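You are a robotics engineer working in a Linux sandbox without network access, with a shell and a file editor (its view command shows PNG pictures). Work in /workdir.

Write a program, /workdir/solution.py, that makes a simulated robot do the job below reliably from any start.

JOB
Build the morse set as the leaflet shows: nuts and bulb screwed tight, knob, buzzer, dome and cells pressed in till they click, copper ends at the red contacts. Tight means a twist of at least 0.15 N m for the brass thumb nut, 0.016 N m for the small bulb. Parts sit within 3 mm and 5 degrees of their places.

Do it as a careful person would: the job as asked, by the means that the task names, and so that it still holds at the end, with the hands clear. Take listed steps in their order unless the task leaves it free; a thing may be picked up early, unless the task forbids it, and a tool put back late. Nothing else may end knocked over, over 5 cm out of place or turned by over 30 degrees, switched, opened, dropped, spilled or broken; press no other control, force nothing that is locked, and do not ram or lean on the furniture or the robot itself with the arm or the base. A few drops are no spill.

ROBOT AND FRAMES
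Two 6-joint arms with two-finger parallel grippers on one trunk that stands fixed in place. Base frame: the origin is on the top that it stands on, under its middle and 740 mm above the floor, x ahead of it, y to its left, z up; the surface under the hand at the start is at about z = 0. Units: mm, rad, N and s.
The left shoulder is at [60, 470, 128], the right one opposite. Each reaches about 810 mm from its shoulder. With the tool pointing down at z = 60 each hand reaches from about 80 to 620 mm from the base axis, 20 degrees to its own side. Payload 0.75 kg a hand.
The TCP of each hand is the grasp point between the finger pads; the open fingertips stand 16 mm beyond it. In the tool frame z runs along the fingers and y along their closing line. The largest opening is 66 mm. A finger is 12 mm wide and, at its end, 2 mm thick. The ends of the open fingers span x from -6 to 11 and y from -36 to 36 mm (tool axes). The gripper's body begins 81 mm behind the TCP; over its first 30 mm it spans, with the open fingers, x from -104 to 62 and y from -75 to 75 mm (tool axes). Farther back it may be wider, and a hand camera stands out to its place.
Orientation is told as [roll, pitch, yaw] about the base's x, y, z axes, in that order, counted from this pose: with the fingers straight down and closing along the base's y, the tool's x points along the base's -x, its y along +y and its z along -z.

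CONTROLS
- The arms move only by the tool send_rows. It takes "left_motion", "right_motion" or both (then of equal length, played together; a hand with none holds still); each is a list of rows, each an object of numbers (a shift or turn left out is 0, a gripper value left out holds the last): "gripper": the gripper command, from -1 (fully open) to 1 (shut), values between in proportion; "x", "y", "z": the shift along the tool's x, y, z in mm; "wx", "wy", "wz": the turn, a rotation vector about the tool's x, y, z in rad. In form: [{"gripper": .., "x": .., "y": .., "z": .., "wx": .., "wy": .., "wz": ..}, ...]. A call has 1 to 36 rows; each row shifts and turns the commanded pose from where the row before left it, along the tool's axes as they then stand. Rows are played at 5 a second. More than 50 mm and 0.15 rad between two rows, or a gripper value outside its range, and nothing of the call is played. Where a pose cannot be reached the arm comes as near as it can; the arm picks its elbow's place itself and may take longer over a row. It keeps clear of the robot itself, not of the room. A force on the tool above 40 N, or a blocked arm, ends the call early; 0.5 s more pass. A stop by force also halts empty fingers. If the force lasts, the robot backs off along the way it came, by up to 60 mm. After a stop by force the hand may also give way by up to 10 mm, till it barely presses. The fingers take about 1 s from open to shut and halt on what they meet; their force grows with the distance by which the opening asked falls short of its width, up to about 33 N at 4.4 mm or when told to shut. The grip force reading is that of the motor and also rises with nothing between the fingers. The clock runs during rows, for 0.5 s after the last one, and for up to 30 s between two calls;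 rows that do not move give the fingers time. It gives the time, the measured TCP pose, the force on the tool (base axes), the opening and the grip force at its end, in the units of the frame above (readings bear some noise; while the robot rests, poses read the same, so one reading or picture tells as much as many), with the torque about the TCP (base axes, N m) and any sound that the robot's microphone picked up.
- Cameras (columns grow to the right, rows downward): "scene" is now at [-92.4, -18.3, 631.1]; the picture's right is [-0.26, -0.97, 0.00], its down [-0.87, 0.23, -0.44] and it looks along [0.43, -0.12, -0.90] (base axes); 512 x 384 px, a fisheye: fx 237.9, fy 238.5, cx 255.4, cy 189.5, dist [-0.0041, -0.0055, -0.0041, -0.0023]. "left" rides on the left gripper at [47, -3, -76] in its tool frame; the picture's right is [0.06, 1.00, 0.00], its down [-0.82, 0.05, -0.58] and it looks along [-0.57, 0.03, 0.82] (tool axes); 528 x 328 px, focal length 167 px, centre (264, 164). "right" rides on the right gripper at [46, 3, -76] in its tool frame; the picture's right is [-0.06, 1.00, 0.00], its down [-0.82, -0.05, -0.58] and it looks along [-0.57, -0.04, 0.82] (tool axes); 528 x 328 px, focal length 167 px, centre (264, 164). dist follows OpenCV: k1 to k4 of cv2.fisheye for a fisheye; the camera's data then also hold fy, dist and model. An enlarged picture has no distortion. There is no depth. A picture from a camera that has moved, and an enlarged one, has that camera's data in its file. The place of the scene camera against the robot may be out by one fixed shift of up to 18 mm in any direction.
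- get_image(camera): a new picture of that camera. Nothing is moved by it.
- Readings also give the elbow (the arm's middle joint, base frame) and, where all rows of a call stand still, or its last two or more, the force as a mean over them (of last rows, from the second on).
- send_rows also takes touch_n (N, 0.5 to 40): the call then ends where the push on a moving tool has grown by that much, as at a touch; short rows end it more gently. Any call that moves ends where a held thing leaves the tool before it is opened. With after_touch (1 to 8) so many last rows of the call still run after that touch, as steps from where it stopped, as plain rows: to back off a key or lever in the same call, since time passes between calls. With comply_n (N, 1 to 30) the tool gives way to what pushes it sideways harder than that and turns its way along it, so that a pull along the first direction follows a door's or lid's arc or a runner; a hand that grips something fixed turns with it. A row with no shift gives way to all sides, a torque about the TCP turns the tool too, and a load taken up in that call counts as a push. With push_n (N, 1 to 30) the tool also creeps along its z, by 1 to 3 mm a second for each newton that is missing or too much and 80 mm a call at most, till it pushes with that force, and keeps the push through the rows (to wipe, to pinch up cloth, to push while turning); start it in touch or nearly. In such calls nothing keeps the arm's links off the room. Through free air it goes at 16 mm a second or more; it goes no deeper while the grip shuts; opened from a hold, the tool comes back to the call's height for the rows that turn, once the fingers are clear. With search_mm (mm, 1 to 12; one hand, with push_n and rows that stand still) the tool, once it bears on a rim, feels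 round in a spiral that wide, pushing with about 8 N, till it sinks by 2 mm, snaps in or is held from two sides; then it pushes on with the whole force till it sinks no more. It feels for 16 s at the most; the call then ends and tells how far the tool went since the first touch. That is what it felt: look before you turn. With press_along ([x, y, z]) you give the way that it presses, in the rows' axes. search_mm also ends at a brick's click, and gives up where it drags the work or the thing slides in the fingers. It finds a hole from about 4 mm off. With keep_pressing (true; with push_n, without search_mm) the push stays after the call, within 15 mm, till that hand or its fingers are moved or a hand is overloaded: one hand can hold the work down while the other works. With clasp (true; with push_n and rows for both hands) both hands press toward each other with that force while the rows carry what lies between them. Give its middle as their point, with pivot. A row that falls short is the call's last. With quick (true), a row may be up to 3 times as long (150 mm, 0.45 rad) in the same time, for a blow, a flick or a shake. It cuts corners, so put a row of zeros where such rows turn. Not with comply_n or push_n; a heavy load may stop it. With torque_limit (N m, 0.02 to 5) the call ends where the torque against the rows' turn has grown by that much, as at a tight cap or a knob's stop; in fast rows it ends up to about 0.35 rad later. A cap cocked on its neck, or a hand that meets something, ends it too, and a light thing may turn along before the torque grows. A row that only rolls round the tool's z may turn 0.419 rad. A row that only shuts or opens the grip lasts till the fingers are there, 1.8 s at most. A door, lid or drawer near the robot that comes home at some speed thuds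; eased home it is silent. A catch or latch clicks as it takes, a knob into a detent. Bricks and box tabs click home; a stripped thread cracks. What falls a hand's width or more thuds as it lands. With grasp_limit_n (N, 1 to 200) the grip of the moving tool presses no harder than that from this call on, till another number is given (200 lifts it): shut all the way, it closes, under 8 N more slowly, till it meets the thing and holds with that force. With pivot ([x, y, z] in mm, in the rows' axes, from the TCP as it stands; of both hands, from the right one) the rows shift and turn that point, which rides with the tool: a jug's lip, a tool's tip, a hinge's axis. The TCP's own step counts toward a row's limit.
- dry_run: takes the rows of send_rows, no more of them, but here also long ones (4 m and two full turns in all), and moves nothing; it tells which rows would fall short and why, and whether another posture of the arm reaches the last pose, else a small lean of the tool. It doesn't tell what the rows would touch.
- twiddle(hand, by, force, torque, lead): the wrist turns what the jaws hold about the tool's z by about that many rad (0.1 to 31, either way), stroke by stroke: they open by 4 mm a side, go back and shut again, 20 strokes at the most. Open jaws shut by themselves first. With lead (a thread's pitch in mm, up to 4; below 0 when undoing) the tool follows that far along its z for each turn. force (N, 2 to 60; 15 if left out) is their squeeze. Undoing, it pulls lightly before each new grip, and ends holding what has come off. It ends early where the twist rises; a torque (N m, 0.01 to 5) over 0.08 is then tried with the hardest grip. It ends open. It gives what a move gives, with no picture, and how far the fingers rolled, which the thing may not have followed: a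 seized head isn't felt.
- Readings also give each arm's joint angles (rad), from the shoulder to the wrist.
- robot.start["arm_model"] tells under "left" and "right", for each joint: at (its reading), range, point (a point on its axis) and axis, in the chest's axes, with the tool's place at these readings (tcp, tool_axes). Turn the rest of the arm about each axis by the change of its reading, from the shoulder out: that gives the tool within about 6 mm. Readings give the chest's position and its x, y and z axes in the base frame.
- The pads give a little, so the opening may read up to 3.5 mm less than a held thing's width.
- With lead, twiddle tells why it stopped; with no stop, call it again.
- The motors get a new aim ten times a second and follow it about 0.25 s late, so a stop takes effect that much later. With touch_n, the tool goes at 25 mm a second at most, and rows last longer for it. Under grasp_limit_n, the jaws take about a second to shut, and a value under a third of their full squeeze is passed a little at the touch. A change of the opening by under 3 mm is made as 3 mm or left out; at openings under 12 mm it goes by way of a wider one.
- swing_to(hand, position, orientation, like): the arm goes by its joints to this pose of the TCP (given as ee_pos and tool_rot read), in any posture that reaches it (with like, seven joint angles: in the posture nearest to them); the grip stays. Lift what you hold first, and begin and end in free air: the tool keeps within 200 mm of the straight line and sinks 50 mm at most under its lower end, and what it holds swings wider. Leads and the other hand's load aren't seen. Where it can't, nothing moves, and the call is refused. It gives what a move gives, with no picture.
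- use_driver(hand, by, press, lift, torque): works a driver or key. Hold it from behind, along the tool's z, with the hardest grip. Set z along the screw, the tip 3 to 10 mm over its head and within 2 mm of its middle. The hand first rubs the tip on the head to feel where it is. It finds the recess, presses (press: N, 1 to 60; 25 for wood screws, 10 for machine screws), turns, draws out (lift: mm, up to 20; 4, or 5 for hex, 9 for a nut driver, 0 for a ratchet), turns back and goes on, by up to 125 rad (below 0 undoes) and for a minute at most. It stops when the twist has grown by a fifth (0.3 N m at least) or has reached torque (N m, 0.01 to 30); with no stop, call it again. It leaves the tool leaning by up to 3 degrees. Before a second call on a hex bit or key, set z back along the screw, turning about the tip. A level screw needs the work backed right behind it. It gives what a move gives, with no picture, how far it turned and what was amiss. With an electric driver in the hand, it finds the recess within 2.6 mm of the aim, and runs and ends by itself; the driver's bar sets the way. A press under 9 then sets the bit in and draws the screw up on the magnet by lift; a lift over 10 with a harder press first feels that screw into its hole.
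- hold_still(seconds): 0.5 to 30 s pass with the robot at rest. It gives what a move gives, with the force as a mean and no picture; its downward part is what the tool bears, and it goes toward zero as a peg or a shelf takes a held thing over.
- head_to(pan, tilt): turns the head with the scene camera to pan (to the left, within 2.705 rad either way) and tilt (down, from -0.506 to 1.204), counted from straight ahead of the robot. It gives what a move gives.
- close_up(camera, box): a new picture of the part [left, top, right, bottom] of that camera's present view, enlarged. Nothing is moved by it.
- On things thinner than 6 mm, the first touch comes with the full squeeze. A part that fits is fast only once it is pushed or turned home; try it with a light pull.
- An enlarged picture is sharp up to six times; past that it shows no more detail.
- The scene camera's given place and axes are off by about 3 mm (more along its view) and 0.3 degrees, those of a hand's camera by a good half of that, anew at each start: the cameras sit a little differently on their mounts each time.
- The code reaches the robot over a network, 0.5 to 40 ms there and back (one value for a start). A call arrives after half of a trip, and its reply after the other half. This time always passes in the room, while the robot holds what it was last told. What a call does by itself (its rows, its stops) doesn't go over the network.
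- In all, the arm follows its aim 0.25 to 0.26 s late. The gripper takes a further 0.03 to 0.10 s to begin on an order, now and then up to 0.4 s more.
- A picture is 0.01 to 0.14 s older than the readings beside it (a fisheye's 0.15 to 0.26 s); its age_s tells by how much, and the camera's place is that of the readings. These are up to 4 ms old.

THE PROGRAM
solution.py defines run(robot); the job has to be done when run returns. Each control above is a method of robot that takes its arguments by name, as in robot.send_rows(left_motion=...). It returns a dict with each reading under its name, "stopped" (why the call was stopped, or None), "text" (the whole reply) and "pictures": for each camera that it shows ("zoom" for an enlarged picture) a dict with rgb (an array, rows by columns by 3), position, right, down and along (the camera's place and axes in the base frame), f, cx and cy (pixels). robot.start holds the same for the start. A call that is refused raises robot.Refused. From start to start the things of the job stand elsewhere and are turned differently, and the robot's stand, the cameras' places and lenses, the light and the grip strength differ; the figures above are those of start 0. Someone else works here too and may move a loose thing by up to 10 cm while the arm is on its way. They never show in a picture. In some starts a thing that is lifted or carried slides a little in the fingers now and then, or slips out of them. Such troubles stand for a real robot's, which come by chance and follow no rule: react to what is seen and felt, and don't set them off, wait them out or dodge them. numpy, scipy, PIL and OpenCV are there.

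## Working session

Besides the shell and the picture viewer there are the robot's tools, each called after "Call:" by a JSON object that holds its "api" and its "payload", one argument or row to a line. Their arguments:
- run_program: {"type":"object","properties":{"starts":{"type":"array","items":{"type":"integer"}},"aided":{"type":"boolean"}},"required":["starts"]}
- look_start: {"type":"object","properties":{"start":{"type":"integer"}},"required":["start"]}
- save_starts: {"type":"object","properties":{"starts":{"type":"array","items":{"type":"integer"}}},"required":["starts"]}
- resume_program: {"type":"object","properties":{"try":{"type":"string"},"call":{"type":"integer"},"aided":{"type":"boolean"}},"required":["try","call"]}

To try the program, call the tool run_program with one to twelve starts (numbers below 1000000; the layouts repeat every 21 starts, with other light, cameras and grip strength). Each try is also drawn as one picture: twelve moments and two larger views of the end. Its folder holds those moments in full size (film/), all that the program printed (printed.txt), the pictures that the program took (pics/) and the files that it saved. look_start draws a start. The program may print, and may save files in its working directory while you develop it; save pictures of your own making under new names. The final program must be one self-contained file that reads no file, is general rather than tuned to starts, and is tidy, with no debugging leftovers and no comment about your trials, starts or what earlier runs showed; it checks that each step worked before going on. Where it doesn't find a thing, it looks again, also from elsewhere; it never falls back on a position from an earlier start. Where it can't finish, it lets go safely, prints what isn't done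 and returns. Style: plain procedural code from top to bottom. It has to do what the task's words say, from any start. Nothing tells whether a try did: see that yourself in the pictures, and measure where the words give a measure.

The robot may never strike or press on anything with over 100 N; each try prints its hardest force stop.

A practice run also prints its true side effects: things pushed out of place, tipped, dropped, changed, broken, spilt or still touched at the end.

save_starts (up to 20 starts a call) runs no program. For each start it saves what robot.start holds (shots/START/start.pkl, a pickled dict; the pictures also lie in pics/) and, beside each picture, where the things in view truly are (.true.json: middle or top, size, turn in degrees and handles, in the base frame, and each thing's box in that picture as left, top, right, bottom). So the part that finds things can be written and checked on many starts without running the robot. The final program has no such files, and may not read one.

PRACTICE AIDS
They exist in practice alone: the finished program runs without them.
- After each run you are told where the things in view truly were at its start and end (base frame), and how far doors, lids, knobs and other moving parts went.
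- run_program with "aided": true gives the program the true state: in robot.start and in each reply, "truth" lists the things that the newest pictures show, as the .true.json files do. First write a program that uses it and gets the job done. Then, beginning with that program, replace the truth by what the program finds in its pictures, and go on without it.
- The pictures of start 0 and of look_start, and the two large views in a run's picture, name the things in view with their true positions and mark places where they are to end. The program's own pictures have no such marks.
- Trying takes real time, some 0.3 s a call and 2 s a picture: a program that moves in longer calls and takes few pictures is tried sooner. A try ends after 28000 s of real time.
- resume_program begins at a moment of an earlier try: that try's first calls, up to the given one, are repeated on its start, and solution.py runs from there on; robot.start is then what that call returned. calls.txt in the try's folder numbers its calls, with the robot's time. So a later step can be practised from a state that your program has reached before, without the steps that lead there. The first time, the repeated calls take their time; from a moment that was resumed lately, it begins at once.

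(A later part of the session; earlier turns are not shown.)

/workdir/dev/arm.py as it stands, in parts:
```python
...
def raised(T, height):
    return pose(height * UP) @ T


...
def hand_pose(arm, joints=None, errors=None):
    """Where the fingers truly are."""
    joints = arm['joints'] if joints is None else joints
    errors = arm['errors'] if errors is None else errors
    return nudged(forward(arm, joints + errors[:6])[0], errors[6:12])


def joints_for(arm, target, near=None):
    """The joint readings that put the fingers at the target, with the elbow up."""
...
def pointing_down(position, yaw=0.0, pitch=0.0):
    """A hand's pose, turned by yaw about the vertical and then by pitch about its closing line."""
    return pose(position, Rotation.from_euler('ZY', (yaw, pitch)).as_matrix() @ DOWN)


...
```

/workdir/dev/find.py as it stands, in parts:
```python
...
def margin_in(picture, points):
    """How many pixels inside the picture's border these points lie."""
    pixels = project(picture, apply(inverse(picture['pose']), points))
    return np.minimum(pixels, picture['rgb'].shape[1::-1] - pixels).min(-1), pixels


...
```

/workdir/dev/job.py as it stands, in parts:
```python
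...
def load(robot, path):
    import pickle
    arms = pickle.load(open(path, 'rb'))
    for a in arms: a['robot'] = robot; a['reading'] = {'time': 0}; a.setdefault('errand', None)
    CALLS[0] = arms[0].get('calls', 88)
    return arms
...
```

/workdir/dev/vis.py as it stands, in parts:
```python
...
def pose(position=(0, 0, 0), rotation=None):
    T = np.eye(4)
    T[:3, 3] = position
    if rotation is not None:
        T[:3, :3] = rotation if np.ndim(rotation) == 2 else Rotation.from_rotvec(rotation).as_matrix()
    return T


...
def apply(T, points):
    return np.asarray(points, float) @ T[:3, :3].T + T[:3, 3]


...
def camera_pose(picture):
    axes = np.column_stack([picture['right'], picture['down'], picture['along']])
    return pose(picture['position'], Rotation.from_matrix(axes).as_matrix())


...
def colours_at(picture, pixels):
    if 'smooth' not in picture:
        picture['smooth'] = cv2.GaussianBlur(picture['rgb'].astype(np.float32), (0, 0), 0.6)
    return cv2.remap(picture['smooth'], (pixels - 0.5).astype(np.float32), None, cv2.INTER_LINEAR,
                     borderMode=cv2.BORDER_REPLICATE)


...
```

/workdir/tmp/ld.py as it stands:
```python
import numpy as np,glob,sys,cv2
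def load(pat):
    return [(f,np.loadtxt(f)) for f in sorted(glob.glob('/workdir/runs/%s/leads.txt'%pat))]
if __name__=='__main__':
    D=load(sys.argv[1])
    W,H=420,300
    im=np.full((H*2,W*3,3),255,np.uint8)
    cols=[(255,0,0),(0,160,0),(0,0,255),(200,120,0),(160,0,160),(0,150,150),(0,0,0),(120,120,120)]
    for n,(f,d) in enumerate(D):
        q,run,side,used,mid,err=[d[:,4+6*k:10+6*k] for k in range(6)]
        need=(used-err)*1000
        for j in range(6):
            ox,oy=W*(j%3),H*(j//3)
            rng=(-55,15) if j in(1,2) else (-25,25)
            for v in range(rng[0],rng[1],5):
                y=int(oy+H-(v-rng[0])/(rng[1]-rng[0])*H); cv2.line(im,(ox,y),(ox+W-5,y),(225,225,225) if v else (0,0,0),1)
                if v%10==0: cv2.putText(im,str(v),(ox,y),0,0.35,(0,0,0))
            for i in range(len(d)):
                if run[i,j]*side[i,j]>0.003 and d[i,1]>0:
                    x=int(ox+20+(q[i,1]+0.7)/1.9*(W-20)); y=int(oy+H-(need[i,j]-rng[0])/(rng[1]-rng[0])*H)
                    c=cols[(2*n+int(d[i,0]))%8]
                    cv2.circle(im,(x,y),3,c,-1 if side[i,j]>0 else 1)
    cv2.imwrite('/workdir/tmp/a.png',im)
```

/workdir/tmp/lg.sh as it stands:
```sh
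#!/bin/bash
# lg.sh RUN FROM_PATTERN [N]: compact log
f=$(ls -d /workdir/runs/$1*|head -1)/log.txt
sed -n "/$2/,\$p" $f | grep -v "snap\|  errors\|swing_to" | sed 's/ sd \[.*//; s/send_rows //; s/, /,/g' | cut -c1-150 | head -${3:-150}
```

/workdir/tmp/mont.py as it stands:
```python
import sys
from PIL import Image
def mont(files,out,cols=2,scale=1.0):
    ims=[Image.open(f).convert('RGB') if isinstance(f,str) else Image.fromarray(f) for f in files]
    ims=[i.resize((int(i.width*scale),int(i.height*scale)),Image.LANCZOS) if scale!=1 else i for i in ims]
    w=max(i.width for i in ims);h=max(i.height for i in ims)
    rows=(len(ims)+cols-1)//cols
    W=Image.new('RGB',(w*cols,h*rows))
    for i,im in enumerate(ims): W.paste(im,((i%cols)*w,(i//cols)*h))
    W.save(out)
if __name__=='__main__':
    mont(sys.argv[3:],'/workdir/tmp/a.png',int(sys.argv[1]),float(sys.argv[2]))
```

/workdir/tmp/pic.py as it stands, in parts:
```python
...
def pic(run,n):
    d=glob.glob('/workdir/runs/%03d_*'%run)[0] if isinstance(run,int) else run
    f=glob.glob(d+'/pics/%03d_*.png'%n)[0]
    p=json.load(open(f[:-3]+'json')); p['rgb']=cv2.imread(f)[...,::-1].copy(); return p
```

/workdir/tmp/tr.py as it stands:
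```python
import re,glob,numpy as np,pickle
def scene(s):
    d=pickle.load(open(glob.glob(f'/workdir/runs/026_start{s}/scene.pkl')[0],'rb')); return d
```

```bash
cd /workdir; tmp/lg.sh 044_start8 'STEP knob' 48 | tail -32; grep "dry run" runs/044_start8/log.txt | tail -3 | cut -c1-400;  python tmp/mont.py 2 0.85 runs/044_start8/snap/12{4,5,6}.jpg runs/044_start12/snap/199.jpg
```

```text
PLAN knob left direct [0.0,0.0]
   #394 l 22  t 635.5 [63.82,194.21,87.63] w 66.0 F [0.0,-1.9,-0.1]
knob 0.962 [-0.9,-1.62,-2.37,-0.02,-0.0,0.8]
   #396 l 13  t 638.8 [62.86,193.93,49.8] w 46.0 F [0.4,1.1,-3.8]
knob 0.599 [0.09,0.07,0.76,0.01,-0.04,0.1]
   #398 l 15  t 642.4 [62.93,192.46,28.76] w 46.0 F [0.0,-0.4,-3.3]
  error [0.32,-0.78,0.25]
  error [0.32,-0.78,0.25]
   #399 l 2  t 643.4 [62.94,192.46,28.86] w 46.0 F [0.7,0.3,-2.4]
   #400 l 3 {'grasp_limit_n': 200} t 644.7 [62.95,192.36,28.95] w 28.5 F [-0.8,-0.2,0.3]
   #401 l 22  t 649.7 [62.79,191.69,90.77] w 28.5 F [0.3,-1.8,0.9]
   #404 l 26  t 656.3 [99.18,-109.66,82.23] w 28.5 F [0.5,-4.7,-1.0]
board 0.804 [1.34,2.86,0.14,0.07,0.0,-0.27]
knob 0.51 [-0.26,0.15,0.03,0.0,0.02,-0.0]
knob 0.912 [0.21,0.11,3.35,0.01,-5.29,-0.0]
  held [3.14,0.12,25.49] [0.05,-5.22,0.08]
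  off seat [-1.84,1.65,25.68,0.05,-5.28,0.2]
   #407 l 19  t 660.9 [103.24,-111.12,72.05] w 28.5 F [-1.0,4.6,-2.2]
board 0.791 [0.58,-0.38,0.3,0.06,0.05,-0.02]
knob 0.927 [-0.06,0.04,0.1,-0.0,-0.03,-0.0]
  held [3.21,0.15,25.4] [0.05,-5.25,0.08]
  off seat [0.63,0.7,15.73,0.03,-0.27,-0.17]
   #410 l 14  t 664.4 [102.88,-111.95,66.88] w 28.5 F [-2.5,22.3,-2.7]
  error [0.22,-0.28,7.76]
   #411 l 11  t 667.2 [103.05,-111.39,76.36] w 28.5 F [1.2,-13.9,0.0]
board 0.533 [0.28,-1.14,-0.44,-0.07,-0.05,-0.47]
board 0.523 [0.31,-1.3,-0.28,-0.03,-0.04,-0.57]
TROUBLE knob the board is not where it was call 413
TROUBLE knob there is no way there call 416
TROUBLE knob there is no way there call 419
TROUBLE knob there is no way there call 421
TROUBLE knob there is no way there call 423
   dry run left hand would fall short: row 17 (row 17: the arm would meet the robot's body; short by 10.0 mm and 0.0 rad; another posture of the arm reaches the last pose)
   dry run left hand would fall short: row 20 (row 20: the arm would meet the robot's body; short by 10.0 mm and 0.0 rad; another posture of the arm reaches the last pose)
   dry run left hand would fall short: row 18 (row 18: the arm would meet the robot's body; short by 10.0 mm and 0.0 rad; another posture of the arm reaches the last pose)
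```

View /workdir/tmp/a.png

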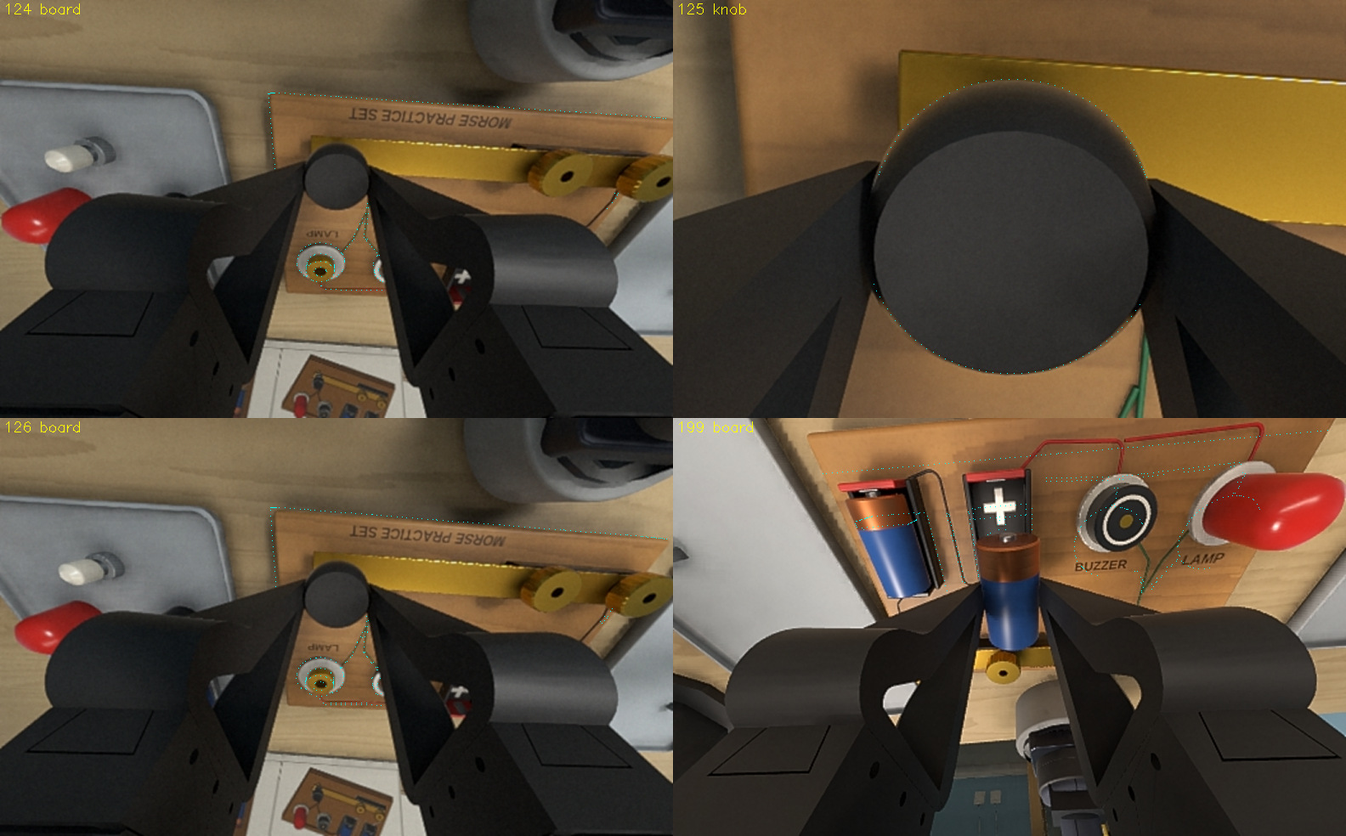

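```bash
cd /workdir; sed -n '/STEP cell 1/,/TROUBLE/p' runs/044_start12/log.txt | grep "^board\|errors\|PLAN\|STEP\|mount" | sed 's/ sd \[.*//; s/, /,/g' | cut -c1-150; for s in 2 3 5 6 7 8 9 10 11 12; do echo -n "s$s "; awk '/^STEP/{st=$2} /^  fitted/{last[st]=$0} END{print "strip" last["strip"] "  knob" last["knob"]}' runs/044_start$s/log.txt | sed 's/, /,/g; s/  fitted//g'; done
```

```text
STEP cell 1 call 535 time 782.9 851.4
PLAN cell 1 right relay [-3.28,-4.92]
board 0.95 [0.32,-0.35,-0.04,0.02,-0.07,0.08]
  errors [0.18,0.19,-0.08,0.8,-2.89,-0.25] [-0.28,0.28,-0.36] [-0.12,0.16,-0.01] [172.9,-0.09] -94.776
board 0.926 [-0.06,-0.1,-0.12,0.03,-0.07,0.05]
  errors [0.18,0.17,-0.05,0.8,-2.91,-0.26] [-0.29,0.29,-0.35] [-0.12,0.16,-0.01] [172.8,-0.04] -94.728
board 0.917 [-0.02,0.41,0.11,0.04,-0.04,0.03]
  errors [0.18,0.19,-0.08,0.8,-2.91,-0.26] [-0.29,0.28,-0.36] [-0.12,0.17,-0.01] [173.14,0.07] -94.695
PLAN cell 1 left direct [-4.69,-4.7]
PLAN cell 1 left direct [-4.96,-4.7]
board 0.287 [1.78,2.2,-0.87,0.13,0.25,-0.54]
board 0.969 [2.24,-15.99,-1.31,0.11,0.33,-0.5]
  errors [-0.36,0.45,-0.06,0.44,3.57,-1.73] [-0.23,0.01,-0.29] [0.11,0.16,0.07] [156.84,-1.53] -95.168
board 0.968 [-0.42,-0.18,-1.23,0.09,0.24,-0.03]
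  errors [-0.38,0.47,-0.1,0.47,3.58,-1.74] [-0.23,0.02,-0.27] [0.12,0.16,0.07] [156.7,-1.53] -95.17
board 0.943 [-0.36,0.13,-1.15,0.09,0.18,-0.18]
  errors [-0.38,0.47,-0.11,0.49,3.58,-1.75] [-0.23,0.03,-0.31] [0.13,0.16,0.07] [156.76,-1.44] -95.33
board 0.949 [-0.14,0.3,-1.23,0.03,0.26,-0.01]
  errors [-0.38,0.49,-0.15,0.52,3.6,-1.76] [-0.23,0.04,-0.28] [0.14,0.15,0.07] [156.98,-1.8] -95.348
STEP cell 2 call 600 time 949.2 901.0
PLAN cell 2 right direct [-3.11,174.65]
board 0.249 [-2.61,0.79,-0.16,-0.01,0.1,0.55]
board 0.265 [1.23,7.56,-0.18,-0.0,0.09,5.52]
s2 strip [-0.0,-0.59,-2.09,-0.14,0.81,-0.23]  knob [-1.27,-0.18,0.22,0.69,-0.19,0.0]
s3 strip [0.05,0.05,-1.7,-0.14,0.76,-0.24]  knob [-1.07,-0.47,0.01,0.78,-0.1,0.07]
s5 strip [0.01,-0.01,-1.19,-0.03,0.61,-0.11]  knob [-0.64,-0.33,0.86,0.86,0.23,0.08]
s6 strip [0.06,0.12,-1.13,-0.06,0.97,0.02]  knob [-0.69,-0.68,-0.17,0.48,0.07,-0.03]
s7 strip [-0.19,-0.06,-1.85,-0.01,1.27,-0.07]  knob [-2.03,-0.11,-0.34,0.91,-0.78,-0.21]
s8 strip [0.92,0.07,-1.71,-0.12,-0.75,-0.25]  knob
s9 strip [-0.65,0.26,-0.82,-0.23,1.1,0.08]  knob [-0.19,0.7,0.64,0.33,0.4,0.17]
s10 strip [-0.66,0.55,-1.68,0.07,0.73,0.09]  knob [-1.47,-0.54,0.37,0.28,-0.54,0.08]
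s11 strip [-0.84,-0.33,2.45,0.22,2.9,-0.34]  knob [-1.82,-0.55,-1.92,1.53,-1.13,0.1]
s12 strip [-0.03,-0.29,-1.06,-0.17,1.13,-0.18]  knob [-0.99,-0.29,0.32,0.61,-0.25,0.08]
```

```bash
cd /workdir; for s in 2 3 5 6 7 8 9 10 11 12; do echo -n "s$s "; grep "^PLAN" runs/044_start$s/log.txt | awk '{printf "%s%s%s:%s ", $2, ($3 ~ /^[12]$/ ? $3 : ""), "", ($0 ~ /left/ ? "L" : "R") ($0 ~ /relay/ ? "r" : "") $(NF-1) $NF}' | sed 's/\.0//g' | cut -c1-600; echo; done
```

```text
s2 spacer:L[0.87,-89.15] strip:L[0.83,-881] nut1:L[0,60] nut2:L[0,60] knob:L[0,0] buzzer:R[0,0] bulb:R[0,60] dome:R[0,0] cell1:R[-1.59,-2.25] cell1:R[-1.84,-1.5] cell1:R[-1.81,-1.5] cell1:R[-1.56,-1.5] cell1:R[-1.79,-1.5] 

s3 spacer:Lr[1.11,-84.54] spacer:L[-84.7,-84.7] strip:L[19,-84.73] nut1:L[0,60] nut2:L[0,60] knob:L[0,0] knob:L[0,0] buzzer:R[0,0] bulb:R[0,60] dome:R[60,0] cell1:R[-53,1.12] cell2:R[174.91,0.93] 

s5 spacer:L[2.8,-84.36] spacer:L[4.25,-82.73] strip:L[2.61,-82.9] strip:L[3.97,-82.9] nut1:L[0,60] nut1:L[0,60] nut2:L[0,60] nut2:L[0,60] knob:Lr[0,0] knob:Lr[0,0] knob:R[0,0] knob:R[0,0] buzzer:R[0,0] bulb:R[0,60] dome:R[0,0] cell1:R[-2.77,2.12] cell2:R[177.27,2.2] 

s6 spacer:L[-1.2,-82.87] strip:L[-1.25,-82.17] nut1:L[0,60] nut2:L[0,60] knob:L[0,0] buzzer:R[0,0] bulb:R[0,60] dome:R[0,0] cell1:Rr[-5.25,2.91] 

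s7 spacer:L[1.38,-84.16] strip:L[1.34,-841] nut1:L[0,60] nut2:L[0,60] knob:L[0,0] knob:L[60,0] buzzer:R[0,0] bulb:R[0,60] dome:R[0,0] dome:R[60,0] cell1:R[2.53,2.4] cell1:R[2.58,2.48] cell1:R[2.71,2.47] cell1:R[2.49,2.47] cell1:R[2.46,2.47] 

s8 spacer:Lr[0.25,-87.15] spacer:R[-86.57,-86.57] strip:L[0.12,-87.35] nut1:L[0,60] nut2:L[0,60] knob:L[0,0] 

s9 spacer:Lr[-0.16,-89.16] spacer:Lr[-88.57,-88.57] spacer:Lr[-88.6,-88.6] spacer:Lr[-88.61,-88.61] spacer:Rr[914,-89.17] spacer:Rr[91.88,-88.12] spacer:Rr[91.93,-887] spacer:Rr[91.93,-887] spacer:R[90.89,90.84] strip:L[-0.19,-882] nut1:L[0,60] nut2:L[0,60] nut2:L[30,60] knob:Lr[0,0] knob:Lr[60,0] knob:R[30,0] buzzer:R[0,0] buzzer:R[60,0] bulb:R[0,60] dome:R[0,0] dome:R[60,0] cell1:R[4.58,0.56] cell1:R[4.6,0.22] cell1:R[4.58,0.21] cell1:R[4.56,0.23] cell2:R[-1756,0.64] 

s10 spacer:L[-19,-73.59] strip:L[-1.2,-73.63] nut1:L[0,60] nut2:L[0,60] knob:Lr[0,0] knob:R[0,0] knob:R[0,0] buzzer:R[0,0] bulb:R[0,60] dome:R[30,0] cell1:R[-1.2,13.74] cell2:R[-1,-166.28] 

s11 spacer:L[-0.1,-86.1] strip:L[-0.27,-86.38] nut1:L[0,60] nut2:L[0,60] knob:Lr[0,0] knob:R[0,0] knob:R[0,0] knob:R[180,0] buzzer:R[0,0] buzzer:R[0,0] bulb:R[0,60] bulb:R[0,60] dome:R[0,0] dome:R[30,0] cell1:R[-3.16,4.24] cell1:R[-2.82,4.24] cell1:R[-2.95,3.62] cell1:R[-2.62,3.62] cell1:R[-36,3.62] cell1:R[-2.48,3.62] cell1:R[-3.5,3.62] cell1:R[-1.89,3.62] cell1:R[-2.96,3.63] cell1:R[-25,3.63] 

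s12 spacer:L[02,866] strip:L[04,-93.8] nut1:L[0,60] nut2:L[0,60] knob:L[0,0] buzzer:R[0,0] bulb:R[0,60] bulb:R[0,60] dome:R[0,0] dome:R[60,0] cell1:Rr[-3.28,-4.92] cell1:L[-4.69,-4.7] cell1:L[-4.96,-4.7] cell2:R[-3.11,174.65] 
```

```bash
cd /workdir; cat > tmp/tr.sh <<'E'
#!/bin/bash
# tr.sh RUN 'trouble pattern' N : compact log before a trouble
f=$(ls -d /workdir/runs/$1*|head -1)/log.txt
grep -v "  errors\|swing_to" $f | sed 's/ sd \[.*//; s/send_rows //; s/, /,/g' | awk '/^      snap/{printf " @%s", $2; next} {printf "\n%s", $0}' | grep -B${3:-8} -m${4:-1} "TROUBLE $2" | cut -c1-170; echo
E
chmod +x tmp/tr.sh; tmp/tr.sh 044_start10 'nut 1' 9; tmp/tr.sh 044_start7 'knob' 5; tmp/tr.sh 044_start7 'knob the knob does' 8;  tmp/tr.sh 044_start7 'dome' 6; tmp/tr.sh 044_start9 'nut 2' 6; tmp/tr.sh 044_start9 'knob' 13; tmp/tr.sh 044_start9 'buzzer' 4;  tmp/tr.sh 044_start12 'dome' 13
```

```text
    twist 0.238 24.1 [0.24,0.11,0.26]
   #198 l 1 {'pivot': [2.4,0.1,0.0]} t 322.6 [113.75,48.17,51.42] w 24.1 F [-0.6,-3.1,9.4]
    twist 0.265 24.1 [0.3,0.05,0.27]
   #199 l 2  t 323.6 [113.65,48.17,51.42] w 24.1 F [0.0,-1.8,-0.5]
   #200 l 3  t 324.9 [113.56,48.18,51.53] w 40.0 F [-1.4,-1.1,-1.4]
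   #201 l 16  t 328.7 [113.69,48.66,75.64] w 40.0 F [-0.1,-0.3,-2.5]
board 0.859 [-0.22,-0.2,0.35,0.02,-0.05,0.15] @65
nut 1 0.743 [0.92,1.16,3.27,-1.69,-0.39,-0.01] @66
  fitted [0.92,1.16,3.27,-1.69,-0.39,-0.01]
TROUBLE nut 1 the nut does not sit right call 203

  fitted [0.15,0.35,0.44,0.7,0.35,-0.01]
STEP knob call 323 time 528.0 11.1
PLAN knob left direct [0.0,0.0]
   #328 l 22  t 535.0 [75.0,195.14,87.61] w 66.0 F [-0.4,-0.9,-0.2]
knob 0.078 [-17.1,6.65,0.03,-0.0,-0.0,0.28] @101
TROUBLE knob the knob is not where it was call 329

   #371 l 5  t 600.9 [125.22,-102.78,58.9] w 28.2 F [-2.9,14.5,6.9]
   #372 l 5  t 602.5 [124.62,-103.18,58.0] w 28.4 F [1.6,-14.8,16.3] heard: snap
   #373 l 2  t 603.4 [125.22,-103.97,59.0] w 28.4 F [1.1,-1.7,-1.7]
   #374 l 3  t 604.9 [125.42,-104.58,58.0] w 46.4 F [2.1,-16.7,1.8]
   #375 l 16  t 608.7 [125.82,-105.18,86.3] w 46.4 F [1.7,-5.6,1.6]
board 0.742 [0.33,0.73,0.11,0.05,0.04,0.42] @120
knob 0.777 [-0.99,0.08,-2.93,1.34,-0.6,-0.03] @121
  fitted [-0.99,0.08,-2.93,1.34,-0.6,-0.03]
TROUBLE knob the knob does not sit right call 377

STEP dome call 528 time 658.7 855.5
PLAN dome right direct [0.0,0.0]
   #533 r 36  t 864.9 [162.7,-296.23,90.22] w 66.0 F [2.9,6.5,0.0]
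   #534 r 8  t 867.0 [152.76,-333.03,92.54] w 66.0 F [-1.7,-2.8,-1.6]
dome 0.798 [-4.67,-2.96,1.07,-0.08,0.14,0.88] @170
   #536 r 13  t 869.7 [148.52,-334.61,64.44] w 46.0 F [0.9,0.4,5.3] right hand out of reach,approached as far as the arm can: row 10 (row 10: the arm would meet the robot
TROUBLE dome the arm could not get there call 537

   #557 l 15  t 803.4 [103.96,191.83,26.43] w 39.9 F [-0.4,-0.3,-2.9]
  error [0.45,0.17,-0.08]
  error [0.45,0.17,-0.08]
   #558 l 2  t 804.3 [103.96,191.83,26.53] w 39.9 F [-1.4,0.6,-1.6]
   #559 l 3 {'grasp_limit_n': 200} t 805.8 [103.84,191.73,26.63] w 24.1 F [-1.2,-0.1,0.8]
   #560 l 21  t 808.4 [103.98,190.22,44.27] w 0.0 F [1.1,-3.7,0.4] stopped in row 9 (left hand): the held thing left the tool; the commanded pose is now the measured one
TROUBLE nut 2 stopped in row 9 (left hand): the held thing left the tool; the commanded pose is now the measured one call 561

PLAN knob left relay [0.0,0.0]
   #693 l 22  t 1013.5 [67.78,192.66,87.79] w 66.0 F [-0.2,-4.2,0.4]
knob 0.94 [-5.66,-1.69,-2.21,-0.02,-0.01,-0.3] @210
   #695 l 13  t 1016.7 [61.25,192.03,50.46] w 45.9 F [1.4,3.7,-1.9]
knob 0.6 [1.04,0.29,0.72,0.02,-0.03,0.38] @211
   #697 l 15  t 1020.3 [63.56,191.39,28.57] w 45.9 F [0.4,-0.3,-4.0]
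  error [0.95,-0.63,0.07]
   #698 l 4  t 1021.6 [63.09,190.69,29.81] w 45.9 F [0.2,-2.4,-0.3]
  error [0.48,-1.34,1.31]
   #699 l 5  t 1023.1 [62.88,193.49,27.7] w 45.9 F [0.5,-1.5,-2.8]
  error [0.27,1.47,-0.8]
   #700 l 5  t 1024.7 [62.8,189.48,30.21] w 45.9 F [0.2,-6.7,-0.9]
  error [0.2,-2.54,1.7]
TROUBLE knob the fingers do not get down around the knob call 700

STEP buzzer call 772 time 1094.9 1135.7
PLAN buzzer right direct [0.0,0.0]
   #777 r 20  t 1142.0 [145.26,-252.28,84.47] w 66.0 F [-0.6,-2.3,-2.6]
buzzer 0.088 [-17.51,-20.66,-0.43,0.01,0.01,0.05] @238
TROUBLE buzzer the buzzer is not where it was call 778

   #482 r 36  t 766.0 [158.41,-273.61,91.67] w 66.0 F [2.8,6.6,-0.4]
   #483 r 10  t 768.6 [145.47,-321.34,92.76] w 66.0 F [-0.9,-1.4,1.4]
dome 0.937 [10.43,-4.12,1.79,-0.04,0.16,0.92] @155
   #485 r 13  t 771.8 [156.12,-324.87,60.24] w 47.3 F [2.0,2.4,-4.1]
dome 0.895 [0.11,-0.14,0.84,-0.06,0.42,-0.59] @156
   #487 r 17  t 775.8 [155.71,-325.98,42.53] w 47.3 F [1.5,1.5,-1.2]
  error [-0.56,-0.34,4.42]
   #488 r 8  t 777.9 [155.73,-326.49,42.3] w 47.3 F [0.0,0.3,-2.7]
  error [-0.54,-0.84,4.2]
   #489 r 8  t 780.1 [155.62,-326.48,42.28] w 47.3 F [1.3,2.6,-4.7]
  error [-0.64,-0.84,4.17]
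   #490 r 8  t 782.2 [155.82,-326.48,42.61] w 47.3 F [-0.8,1.0,-1.4]
  error [-0.45,-0.84,4.5]
TROUBLE dome the fingers do not get down around the dome call 490
```

```bash
cd /workdir; python tmp/mont.py 3 0.6 runs/044_start10/snap/066.jpg runs/044_start7/snap/101.jpg runs/044_start9/snap/238.jpg runs/044_start12/snap/156.jpg runs/044_start7/snap/121.jpg runs/044_start9/snap/211.jpg; grep "^scene" runs/044_start7/log.txt | head -24 | grep "knob\|board"; grep "^scene" runs/044_start9/log.txt | grep "buzzer\|nut" | cut -c1-70
```

```text
scene board 0.88 [183.66, -24.43, 3.75] -84.158
scene knob 0.858 [71.75, 195.86, 3.94] -0.444
scene board 0.652 [176.22, -12.97, 3.48] -87.807
scene knob 0.839 [146.38, 217.87, 3.89] -0.708
scene board 0.635 [177.08, -13.57, 3.28] -87.386
scene knob 0.997 [128.88, -103.86, 17.97] 0.673
scene buzzer 0.888 [141.38, -251.16, 3.73] 0.648
scene nut 0.611 [153.83, 192.67, 3.97] 0.3
scene nut 0.597 [107.88, 192.67, 4.1] -0.814
scene buzzer 0.889 [142.2, -251.2, 3.65] -0.506
scene nut 0.608 [154.59, 192.89, 4.0] -0.217
scene nut 0.602 [108.65, 192.69, 4.02] -0.81
scene buzzer 0.889 [142.23, -251.22, 3.65] -0.455
scene nut 0.611 [108.72, 192.74, 4.0] -1.199
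scene nut 0.609 [154.65, 192.94, 4.0] 0.043
scene buzzer 0.89 [142.45, -251.43, 3.73] -0.49
scene nut 0.615 [109.28, 192.72, 4.03] -1.255
scene buzzer 0.89 [142.47, -251.44, 3.74] -0.551
scene buzzer 0.86 [125.41, -276.36, 3.63] 1.308
```

View /workdir/tmp/a.png

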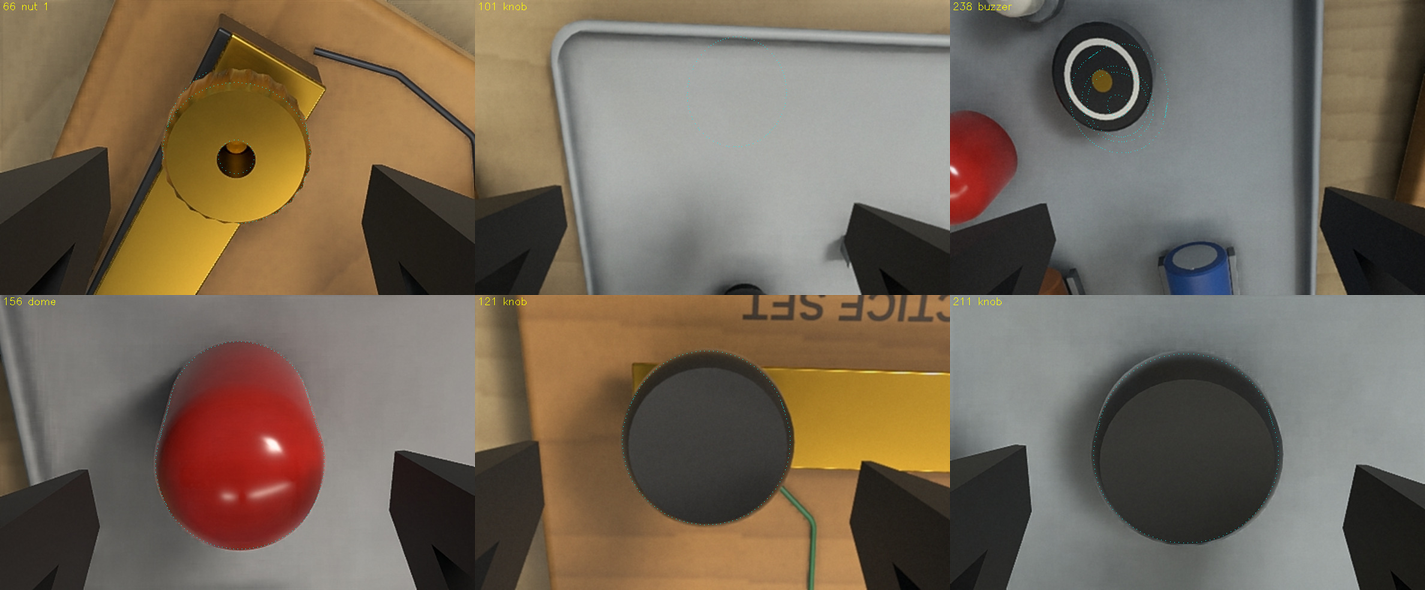

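```bash
cd /workdir; cat tmp/ld2.py; python - <<'E'
import numpy as np, pickle
np.set_printoptions(precision=2,suppress=True,linewidth=170)
import sys; sys.path.insert(0,'dev')
from arm import *
arms=pickle.load(open('runs/044_start12/dome.pkl','rb'))
print(arms[1]['range'])
d=np.loadtxt('runs/044_start12/leads.txt')
for r in d:
    a=arms[int(r[0])]
    p=hand_pose(a,r[4:10])[:3,3]
    if r[0]==1 and p[1]<-300 and p[0]<170 and p[2]<70: print(p, r[4:10], 'side',r[16:22],'err',r[34:40]*1000)
print()
arms=pickle.load(open('runs/044_start9/knob.pkl','rb'))
d=np.loadtxt('runs/044_start9/leads.txt')
for r in d:
    a=arms[int(r[0])]
    p=hand_pose(a,r[4:10])[:3,3]
    if r[0]==0 and p[1]>180 and p[0]<70 and p[2]<70: print(p, r[4:10], 'side',r[16:22],'err',r[34:40]*1000)
E
```

```text
import sys; sys.path[:0]=['tmp','dev']
import ld
import pickle
from job import *
arms=pickle.load(open('runs/034_start1/bulb.pkl','rb'))
D=ld.load(sys.argv[1]); d=np.concatenate([x for f,x in D]); src=np.concatenate([np.full(len(x),n) for n,(f,x) in enumerate(D)])
q,run,side,used,mid,err=[d[:,4+6*k:10+6*k] for k in range(6)]
need=(used-err)*1000
F=[forward(arms[int(h)],qq) for h,qq in zip(d[:,0],q)]
r=np.array([np.linalg.norm((T[:3,3]-arms[int(h)]['points'][0])[:2]) for (T,J),h in zip(F,d[:,0])])
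E=np.array([T[:3,:3]@J[:3]@e for (T,J),e in zip(F,err)])
for j in range(6):
  for sg in (-1,1):
    m=(run[:,j]*side[:,j]>0.003)&(side[:,j]*sg>0)&(d[:,1]>0)&(r<565)
    out=[]
    for X in (np.c_[np.ones(len(r))],np.c_[np.ones(len(r)),(r-400)/100],np.c_[np.ones(len(r)),np.sin(q[:,1])]):
        c=np.linalg.lstsq(X[m],need[m,j],rcond=None)[0]; out.append((c.round(1).tolist(),np.std(need[m,j]-X[m]@c).round(1).item()))
    print(j,sg,m.sum(),out)
for lo,hi in ((100,250),(250,350),(350,450),(450,540),(540,640)):
    m=(r>lo)&(r<hi)&(d[:,2]<16)&(side[:,1]>0); print(lo,hi,m.sum(),q[m,1:3].mean(0).round(2),'err mean',E[m].mean(0).round(2),'sd',E[m].std(0).round(2), need[m,1:3].mean(0).round(1))
L=np.array([[-2.3,-22.6,-15.1,-3.3,-3.8,-2.4],[2.3,-2.2,0.1,2.5,2.7,2.4]]); S=np.array([[0,-21.4,0,0,0,0],[0,-8.7,0,0,0,0]])
for n in range(len(D)):
  for h in (0,1):
    o=[]
    for j in range(6):
      for k,sg in enumerate((-1,1)):
        m=(run[:,j]*side[:,j]>0.003)&(side[:,j]*sg>0)&(d[:,1]>0)&(r<565)&(src==n)&(d[:,0]==h)
        res=need[m,j]-L[k,j]-S[k,j]*np.sin(q[m,1]); o.append('%5.1f(%2d)'%(res.mean() if m.any() else 0,m.sum()))
    print(n,h,*o)
[[-3.05  3.05]
 [-1.82  1.22]
 [ 0.03  3.11]
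 [-3.05  3.05]
 [-1.83  2.2 ]
 [-3.05  3.05]]
[ 156.16 -325.5    60.04] [ 0.98 -0.45  2.6  -0.02  1.04  0.99] side [-1.    1.    1.    0.81 -1.   -1.  ] err [ 2.21  1.99 -2.17  0.02  0.74  2.  ]
[ 156.27 -325.64   38.11] [ 0.98 -0.39  2.65 -0.02  0.93  0.99] side [-1.    1.    1.    0.63 -1.   -0.71] err [  1.95 -14.97  -7.83  -0.3   24.78   4.86]
[ 156.27 -325.64   38.11] [ 0.98 -0.39  2.65 -0.02  0.93  0.99] side [-1.    1.    1.    0.36 -1.   -1.  ] err [ -0.18 -13.74  -7.78   0.14  26.19   0.4 ]
[ 156.27 -325.64   38.11] [ 0.98 -0.39  2.65 -0.02  0.93  0.99] side [ 0.22  1.    1.   -0.16 -1.   -0.5 ] err [  0.5  -12.09  -8.88   0.    27.91   3.1 ]
[ 156.27 -325.64   38.11] [ 0.98 -0.39  2.65 -0.02  0.93  0.99] side [-0.63  1.    1.   -0.   -1.   -1.  ] err [  0.3  -14.91  -8.2   -0.83  27.25   1.46]
[ 156.42 -326.18   67.02] [ 0.98 -0.47  2.59 -0.02  1.08  1.  ] side [-0.5  -1.   -1.    0.96  1.   -1.  ] err [-1.44 -2.09 -3.36  0.26  2.64 -2.97]
[ 154.84 -323.3    60.05] [ 0.99 -0.45  2.6  -0.02  1.04 -0.04] side [-1.  1.  1.  1. -1. -1.] err [ 5.99 -0.51  1.42 -2.49 -2.99  9.41]
[ 154.62 -323.21   38.1 ] [ 1.   -0.39  2.65 -0.02  0.93 -0.04] side [-1.    1.    1.    0.89 -1.   -0.81] err [ 2.11 -0.77  0.69 -1.57  0.02  4.45]

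[ 61.56 191.74  50.5 ] [ 1.57 -0.07  2.28  0.    0.9   1.61] side [ 1.  1.  1.  1. -1.  1.] err [ 3.75 -1.75  2.23 -4.56 -2.08  7.44]
[ 62.61 192.02  28.51] [ 1.57 -0.01  2.31  0.    0.81  1.61] side [-1.    1.    1.    1.   -1.   -0.99] err [-1.91  2.42 -3.31 -2.79  2.22 -1.19]
[ 62.61 192.02  28.51] [ 1.57 -0.01  2.31  0.    0.81  1.61] side [ 1. -1.  1.  1. -1.  1.] err [ 0.83 -3.85 -1.03 -4.72 -2.74  2.83]
[ 62.61 192.02  28.51] [ 1.57 -0.01  2.31  0.    0.81  1.61] side [-1.    1.    0.99  1.    1.   -1.  ] err [ 1.15  1.53  1.73 -4.03  3.12  2.7 ]
[ 62.61 192.02  28.51] [ 1.57 -0.01  2.31  0.    0.81  1.61] side [-1. -1. -1.  1. -1. -1.] err [ 1.94 -1.98 -5.09 -4.83 -1.54  4.01]
[ 62.9  189.08  54.51] [ 1.57 -0.07  2.27 -0.    0.9   1.61] side [-0.   -1.   -1.    0.29  1.   -0.46] err [ 0.16 -3.58  1.05 -0.38 -3.46  0.47]
[ 60.12 194.45  54.5 ] [ 1.57 -0.08  2.28  0.    0.91  2.66] side [ 1.    1.    1.   -0.39 -1.    1.  ] err [-2.88 -0.17 -2.48  0.96  4.59 -2.59]
[ 60.07 194.66  32.5 ] [ 1.57 -0.03  2.32  0.    0.82  2.66] side [ 1.    1.    1.    0.08 -1.   -0.43] err [-0.96 -2.63  2.26  1.18 -2.17 -0.93]
```

```bash
cd /workdir; python - <<'E'
import json,glob,pickle,sys
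import numpy as np
for f in sorted(glob.glob('shots/1/pics/*scene*.true.json')+glob.glob('shots/1/*scene*.true.json'))[:1]:
    t=json.load(open(f)); t=t if isinstance(t,list) else t.get('things',t)
    for x in t:
        if 'tray' in x['name'] or 'bulb' in x['name'] or 'strip' in x['name']: print(x)
sys.path.insert(0,'dev')
from job import *
arms=pickle.load(open('runs/044_start12/dome.pkl','rb'))
for r in (480,500,520,540,560,580):
    print(r,[joints_for(arms[0],pointing_down((100,470-np.sqrt(r*r-1600),z)))[2].round(2) for z in (50,100)],end='; ')
d=pickle.load(open('runs/026_start2/scene.pkl','rb')); print(type(d), d.keys() if isinstance(d,dict) else [type(x) for x in d])
E
cat tmp/f3.py; ls runs/044_start12/pics | head -8; cat tmp/pic.py
```

```text
{'name': 'brass strip', 'centre': [165.0, 265.0, 21.0], 'size': [210.0, 20.0, 10.0], 'yaw': 0.0, 'tilt': 0, 'foot_top_z': [16.0, 26.0], 'box': [199, 126, 239, 186]}
{'name': 'buzzer parts tray', 'centre': [167.0, -304.0, 7.0], 'size': [170.0, 220.0, 13.0], 'yaw': -92.0, 'tilt': 0, 'foot_top_z': [0.0, 13.0], 'box': [358, 188, 424, 282]}
{'name': 'key parts tray', 'centre': [165.0, 225.0, 10.0], 'size': [170.0, 270.0, 19.0], 'yaw': -90.0, 'tilt': 0, 'foot_top_z': [0.0, 19.0], 'box': [186, 119, 275, 212]}
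480 [np.float64(1.42), np.float64(1.34)]; 500 [np.float64(1.31), np.float64(1.22)]; 520 [np.float64(1.18), np.float64(1.08)]; 540 [np.float64(1.03), np.float64(0.92)]; 560 [np.float64(0.86), np.float64(0.71)]; 580 [np.float64(0.62), np.float64(0.31)]; <class 'dict'> dict_keys(['truth', 'scene', 'zooms'])
import sys,time,os; sys.path[:0]=['/workdir/dev','/workdir/tmp']; os.chdir('/workdir/tmp')
from job import *
from tr import scene as sc
import find
find.note=lambda *a: print(*[np.round(x,1) if isinstance(x,np.ndarray) else round(x,2) if isinstance(x,float) else x for x in a],end=' | ')
for s in map(int,sys.argv[1:]):
    d=sc(s); Z=[d['zooms'][i] for i in (0,2,1)]
    for z in Z: z['pose']=camera_pose(z)
    scene={'fitted':{}}; t0=time.time()
    find_board(scene,Z); find_parts(scene,Z); print(time.time()-t0,[(x['centre'],x['yaw']) for x in d['truth'] if 'board' in x['name']]);print()
000_left.json
000_left.png
000_right.json
000_right.png
000_scene.json
000_scene.png
012_scene.json
012_scene.png
import json,glob,cv2,numpy as np
def pic(run,n):
    d=glob.glob('/workdir/runs/%03d_*'%run)[0] if isinstance(run,int) else run
    f=glob.glob(d+'/pics/%03d_*.png'%n)[0]
    p=json.load(open(f[:-3]+'json')); p['rgb']=cv2.imread(f)[...,::-1].copy(); return p
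```

```bash
cd /workdir; python - <<'E'
import sys,glob,json,cv2; sys.path[:0]=['dev','tmp']
from job import *
from pic import pic
# overhead rectified views of both trays from hand pictures and the scene zooms
run='runs/044_start12'
fs=sorted(glob.glob(run+'/pics/*_zoom.png')); print(len(fs), fs[:4])
E
grep -n "snap.*scene" runs/044_start12/log.txt | head -7; python tmp/mont.py 2 0.9 runs/044_start12/snap/001.jpg runs/044_start12/snap/209.jpg runs/044_start12/snap/210.jpg runs/044_start12/snap/211.jpg
```

```text
114 ['runs/044_start12/pics/013_zoom.png', 'runs/044_start12/pics/014_zoom.png', 'runs/044_start12/pics/015_zoom.png', 'runs/044_start12/pics/023_zoom.png']
8:      snap 1 scene
9:      snap 2 scene
10:      snap 3 scene
899:      snap 157 scene
900:      snap 158 scene
901:      snap 159 scene
1109:      snap 201 scene
```

View /workdir/tmp/a.png

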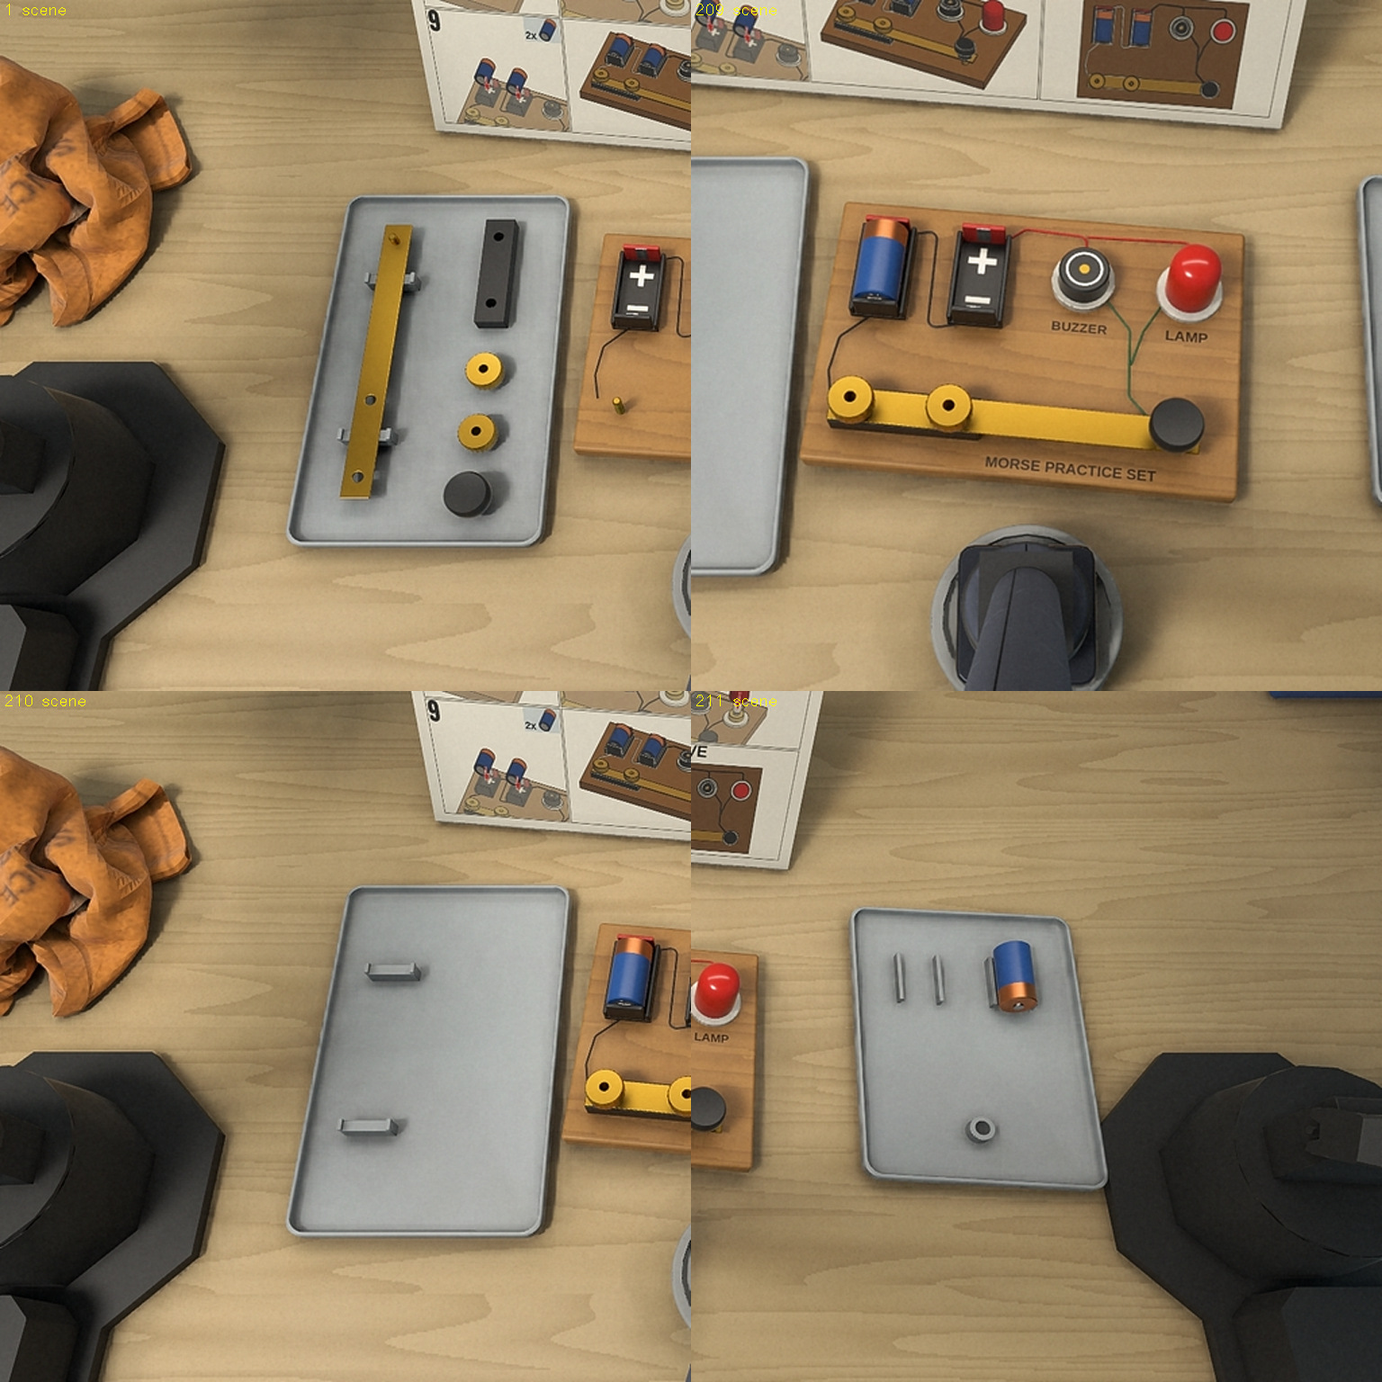

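```bash
cd /workdir; cat > tmp/g1.py <<'E'
import sys,glob,json,cv2; sys.path[:0]=['dev','tmp']
from job import *
from pic import pic
run='runs/044_start12'
ns=[int(f.split('/')[-1][:3]) for f in sorted(glob.glob(run+'/pics/*_zoom.png'))][-3:]
P=[pic(run,n) for n in ns]
out=[]
for p,(c,yaw,size) in zip(P,[((165,225),0,(270,170)),((172,-288),-3,(220,170))]):
    p['pose']=raised(camera_pose(p),-14.5); p['pose'][:3,3]+=(1.1,-5.5,0)
    for z in (13,):
        xs,ys=np.meshgrid(np.arange(150,-150,-1/3),np.arange(100,-100,-1/3),indexing='ij')
        pts=apply(pose((*c,0),(0,0,np.radians(yaw))),np.stack([xs,ys,0*xs+z],-1))
        im=colours_at(p,margin_in(p,pts)[1]).astype(np.uint8).copy()
        im=np.clip((im.astype(float)-60)*1.7,0,255).astype(np.uint8)
        for v in range(-140,150,20):
            cv2.line(im,(0,(150-v)*3),(12,(150-v)*3),(255,0,0)); cv2.putText(im,str(v),(14,(150-v)*3+4),0,.4,(255,0,0))
            for u in range(-80,90,20): im[(150-v)*3,(100-u)*3]=(255,0,0); cv2.circle(im,((100-u)*3,(150-v)*3),1,(255,0,0))
        for u in range(-80,90,20): cv2.putText(im,str(u),((100-u)*3-8,12),0,.4,(255,0,0))
        out.append(im)
cv2.imwrite('tmp/a.png',np.hstack(out)[...,::-1])
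E
python tmp/g1.py
```

```text
(no output)
```

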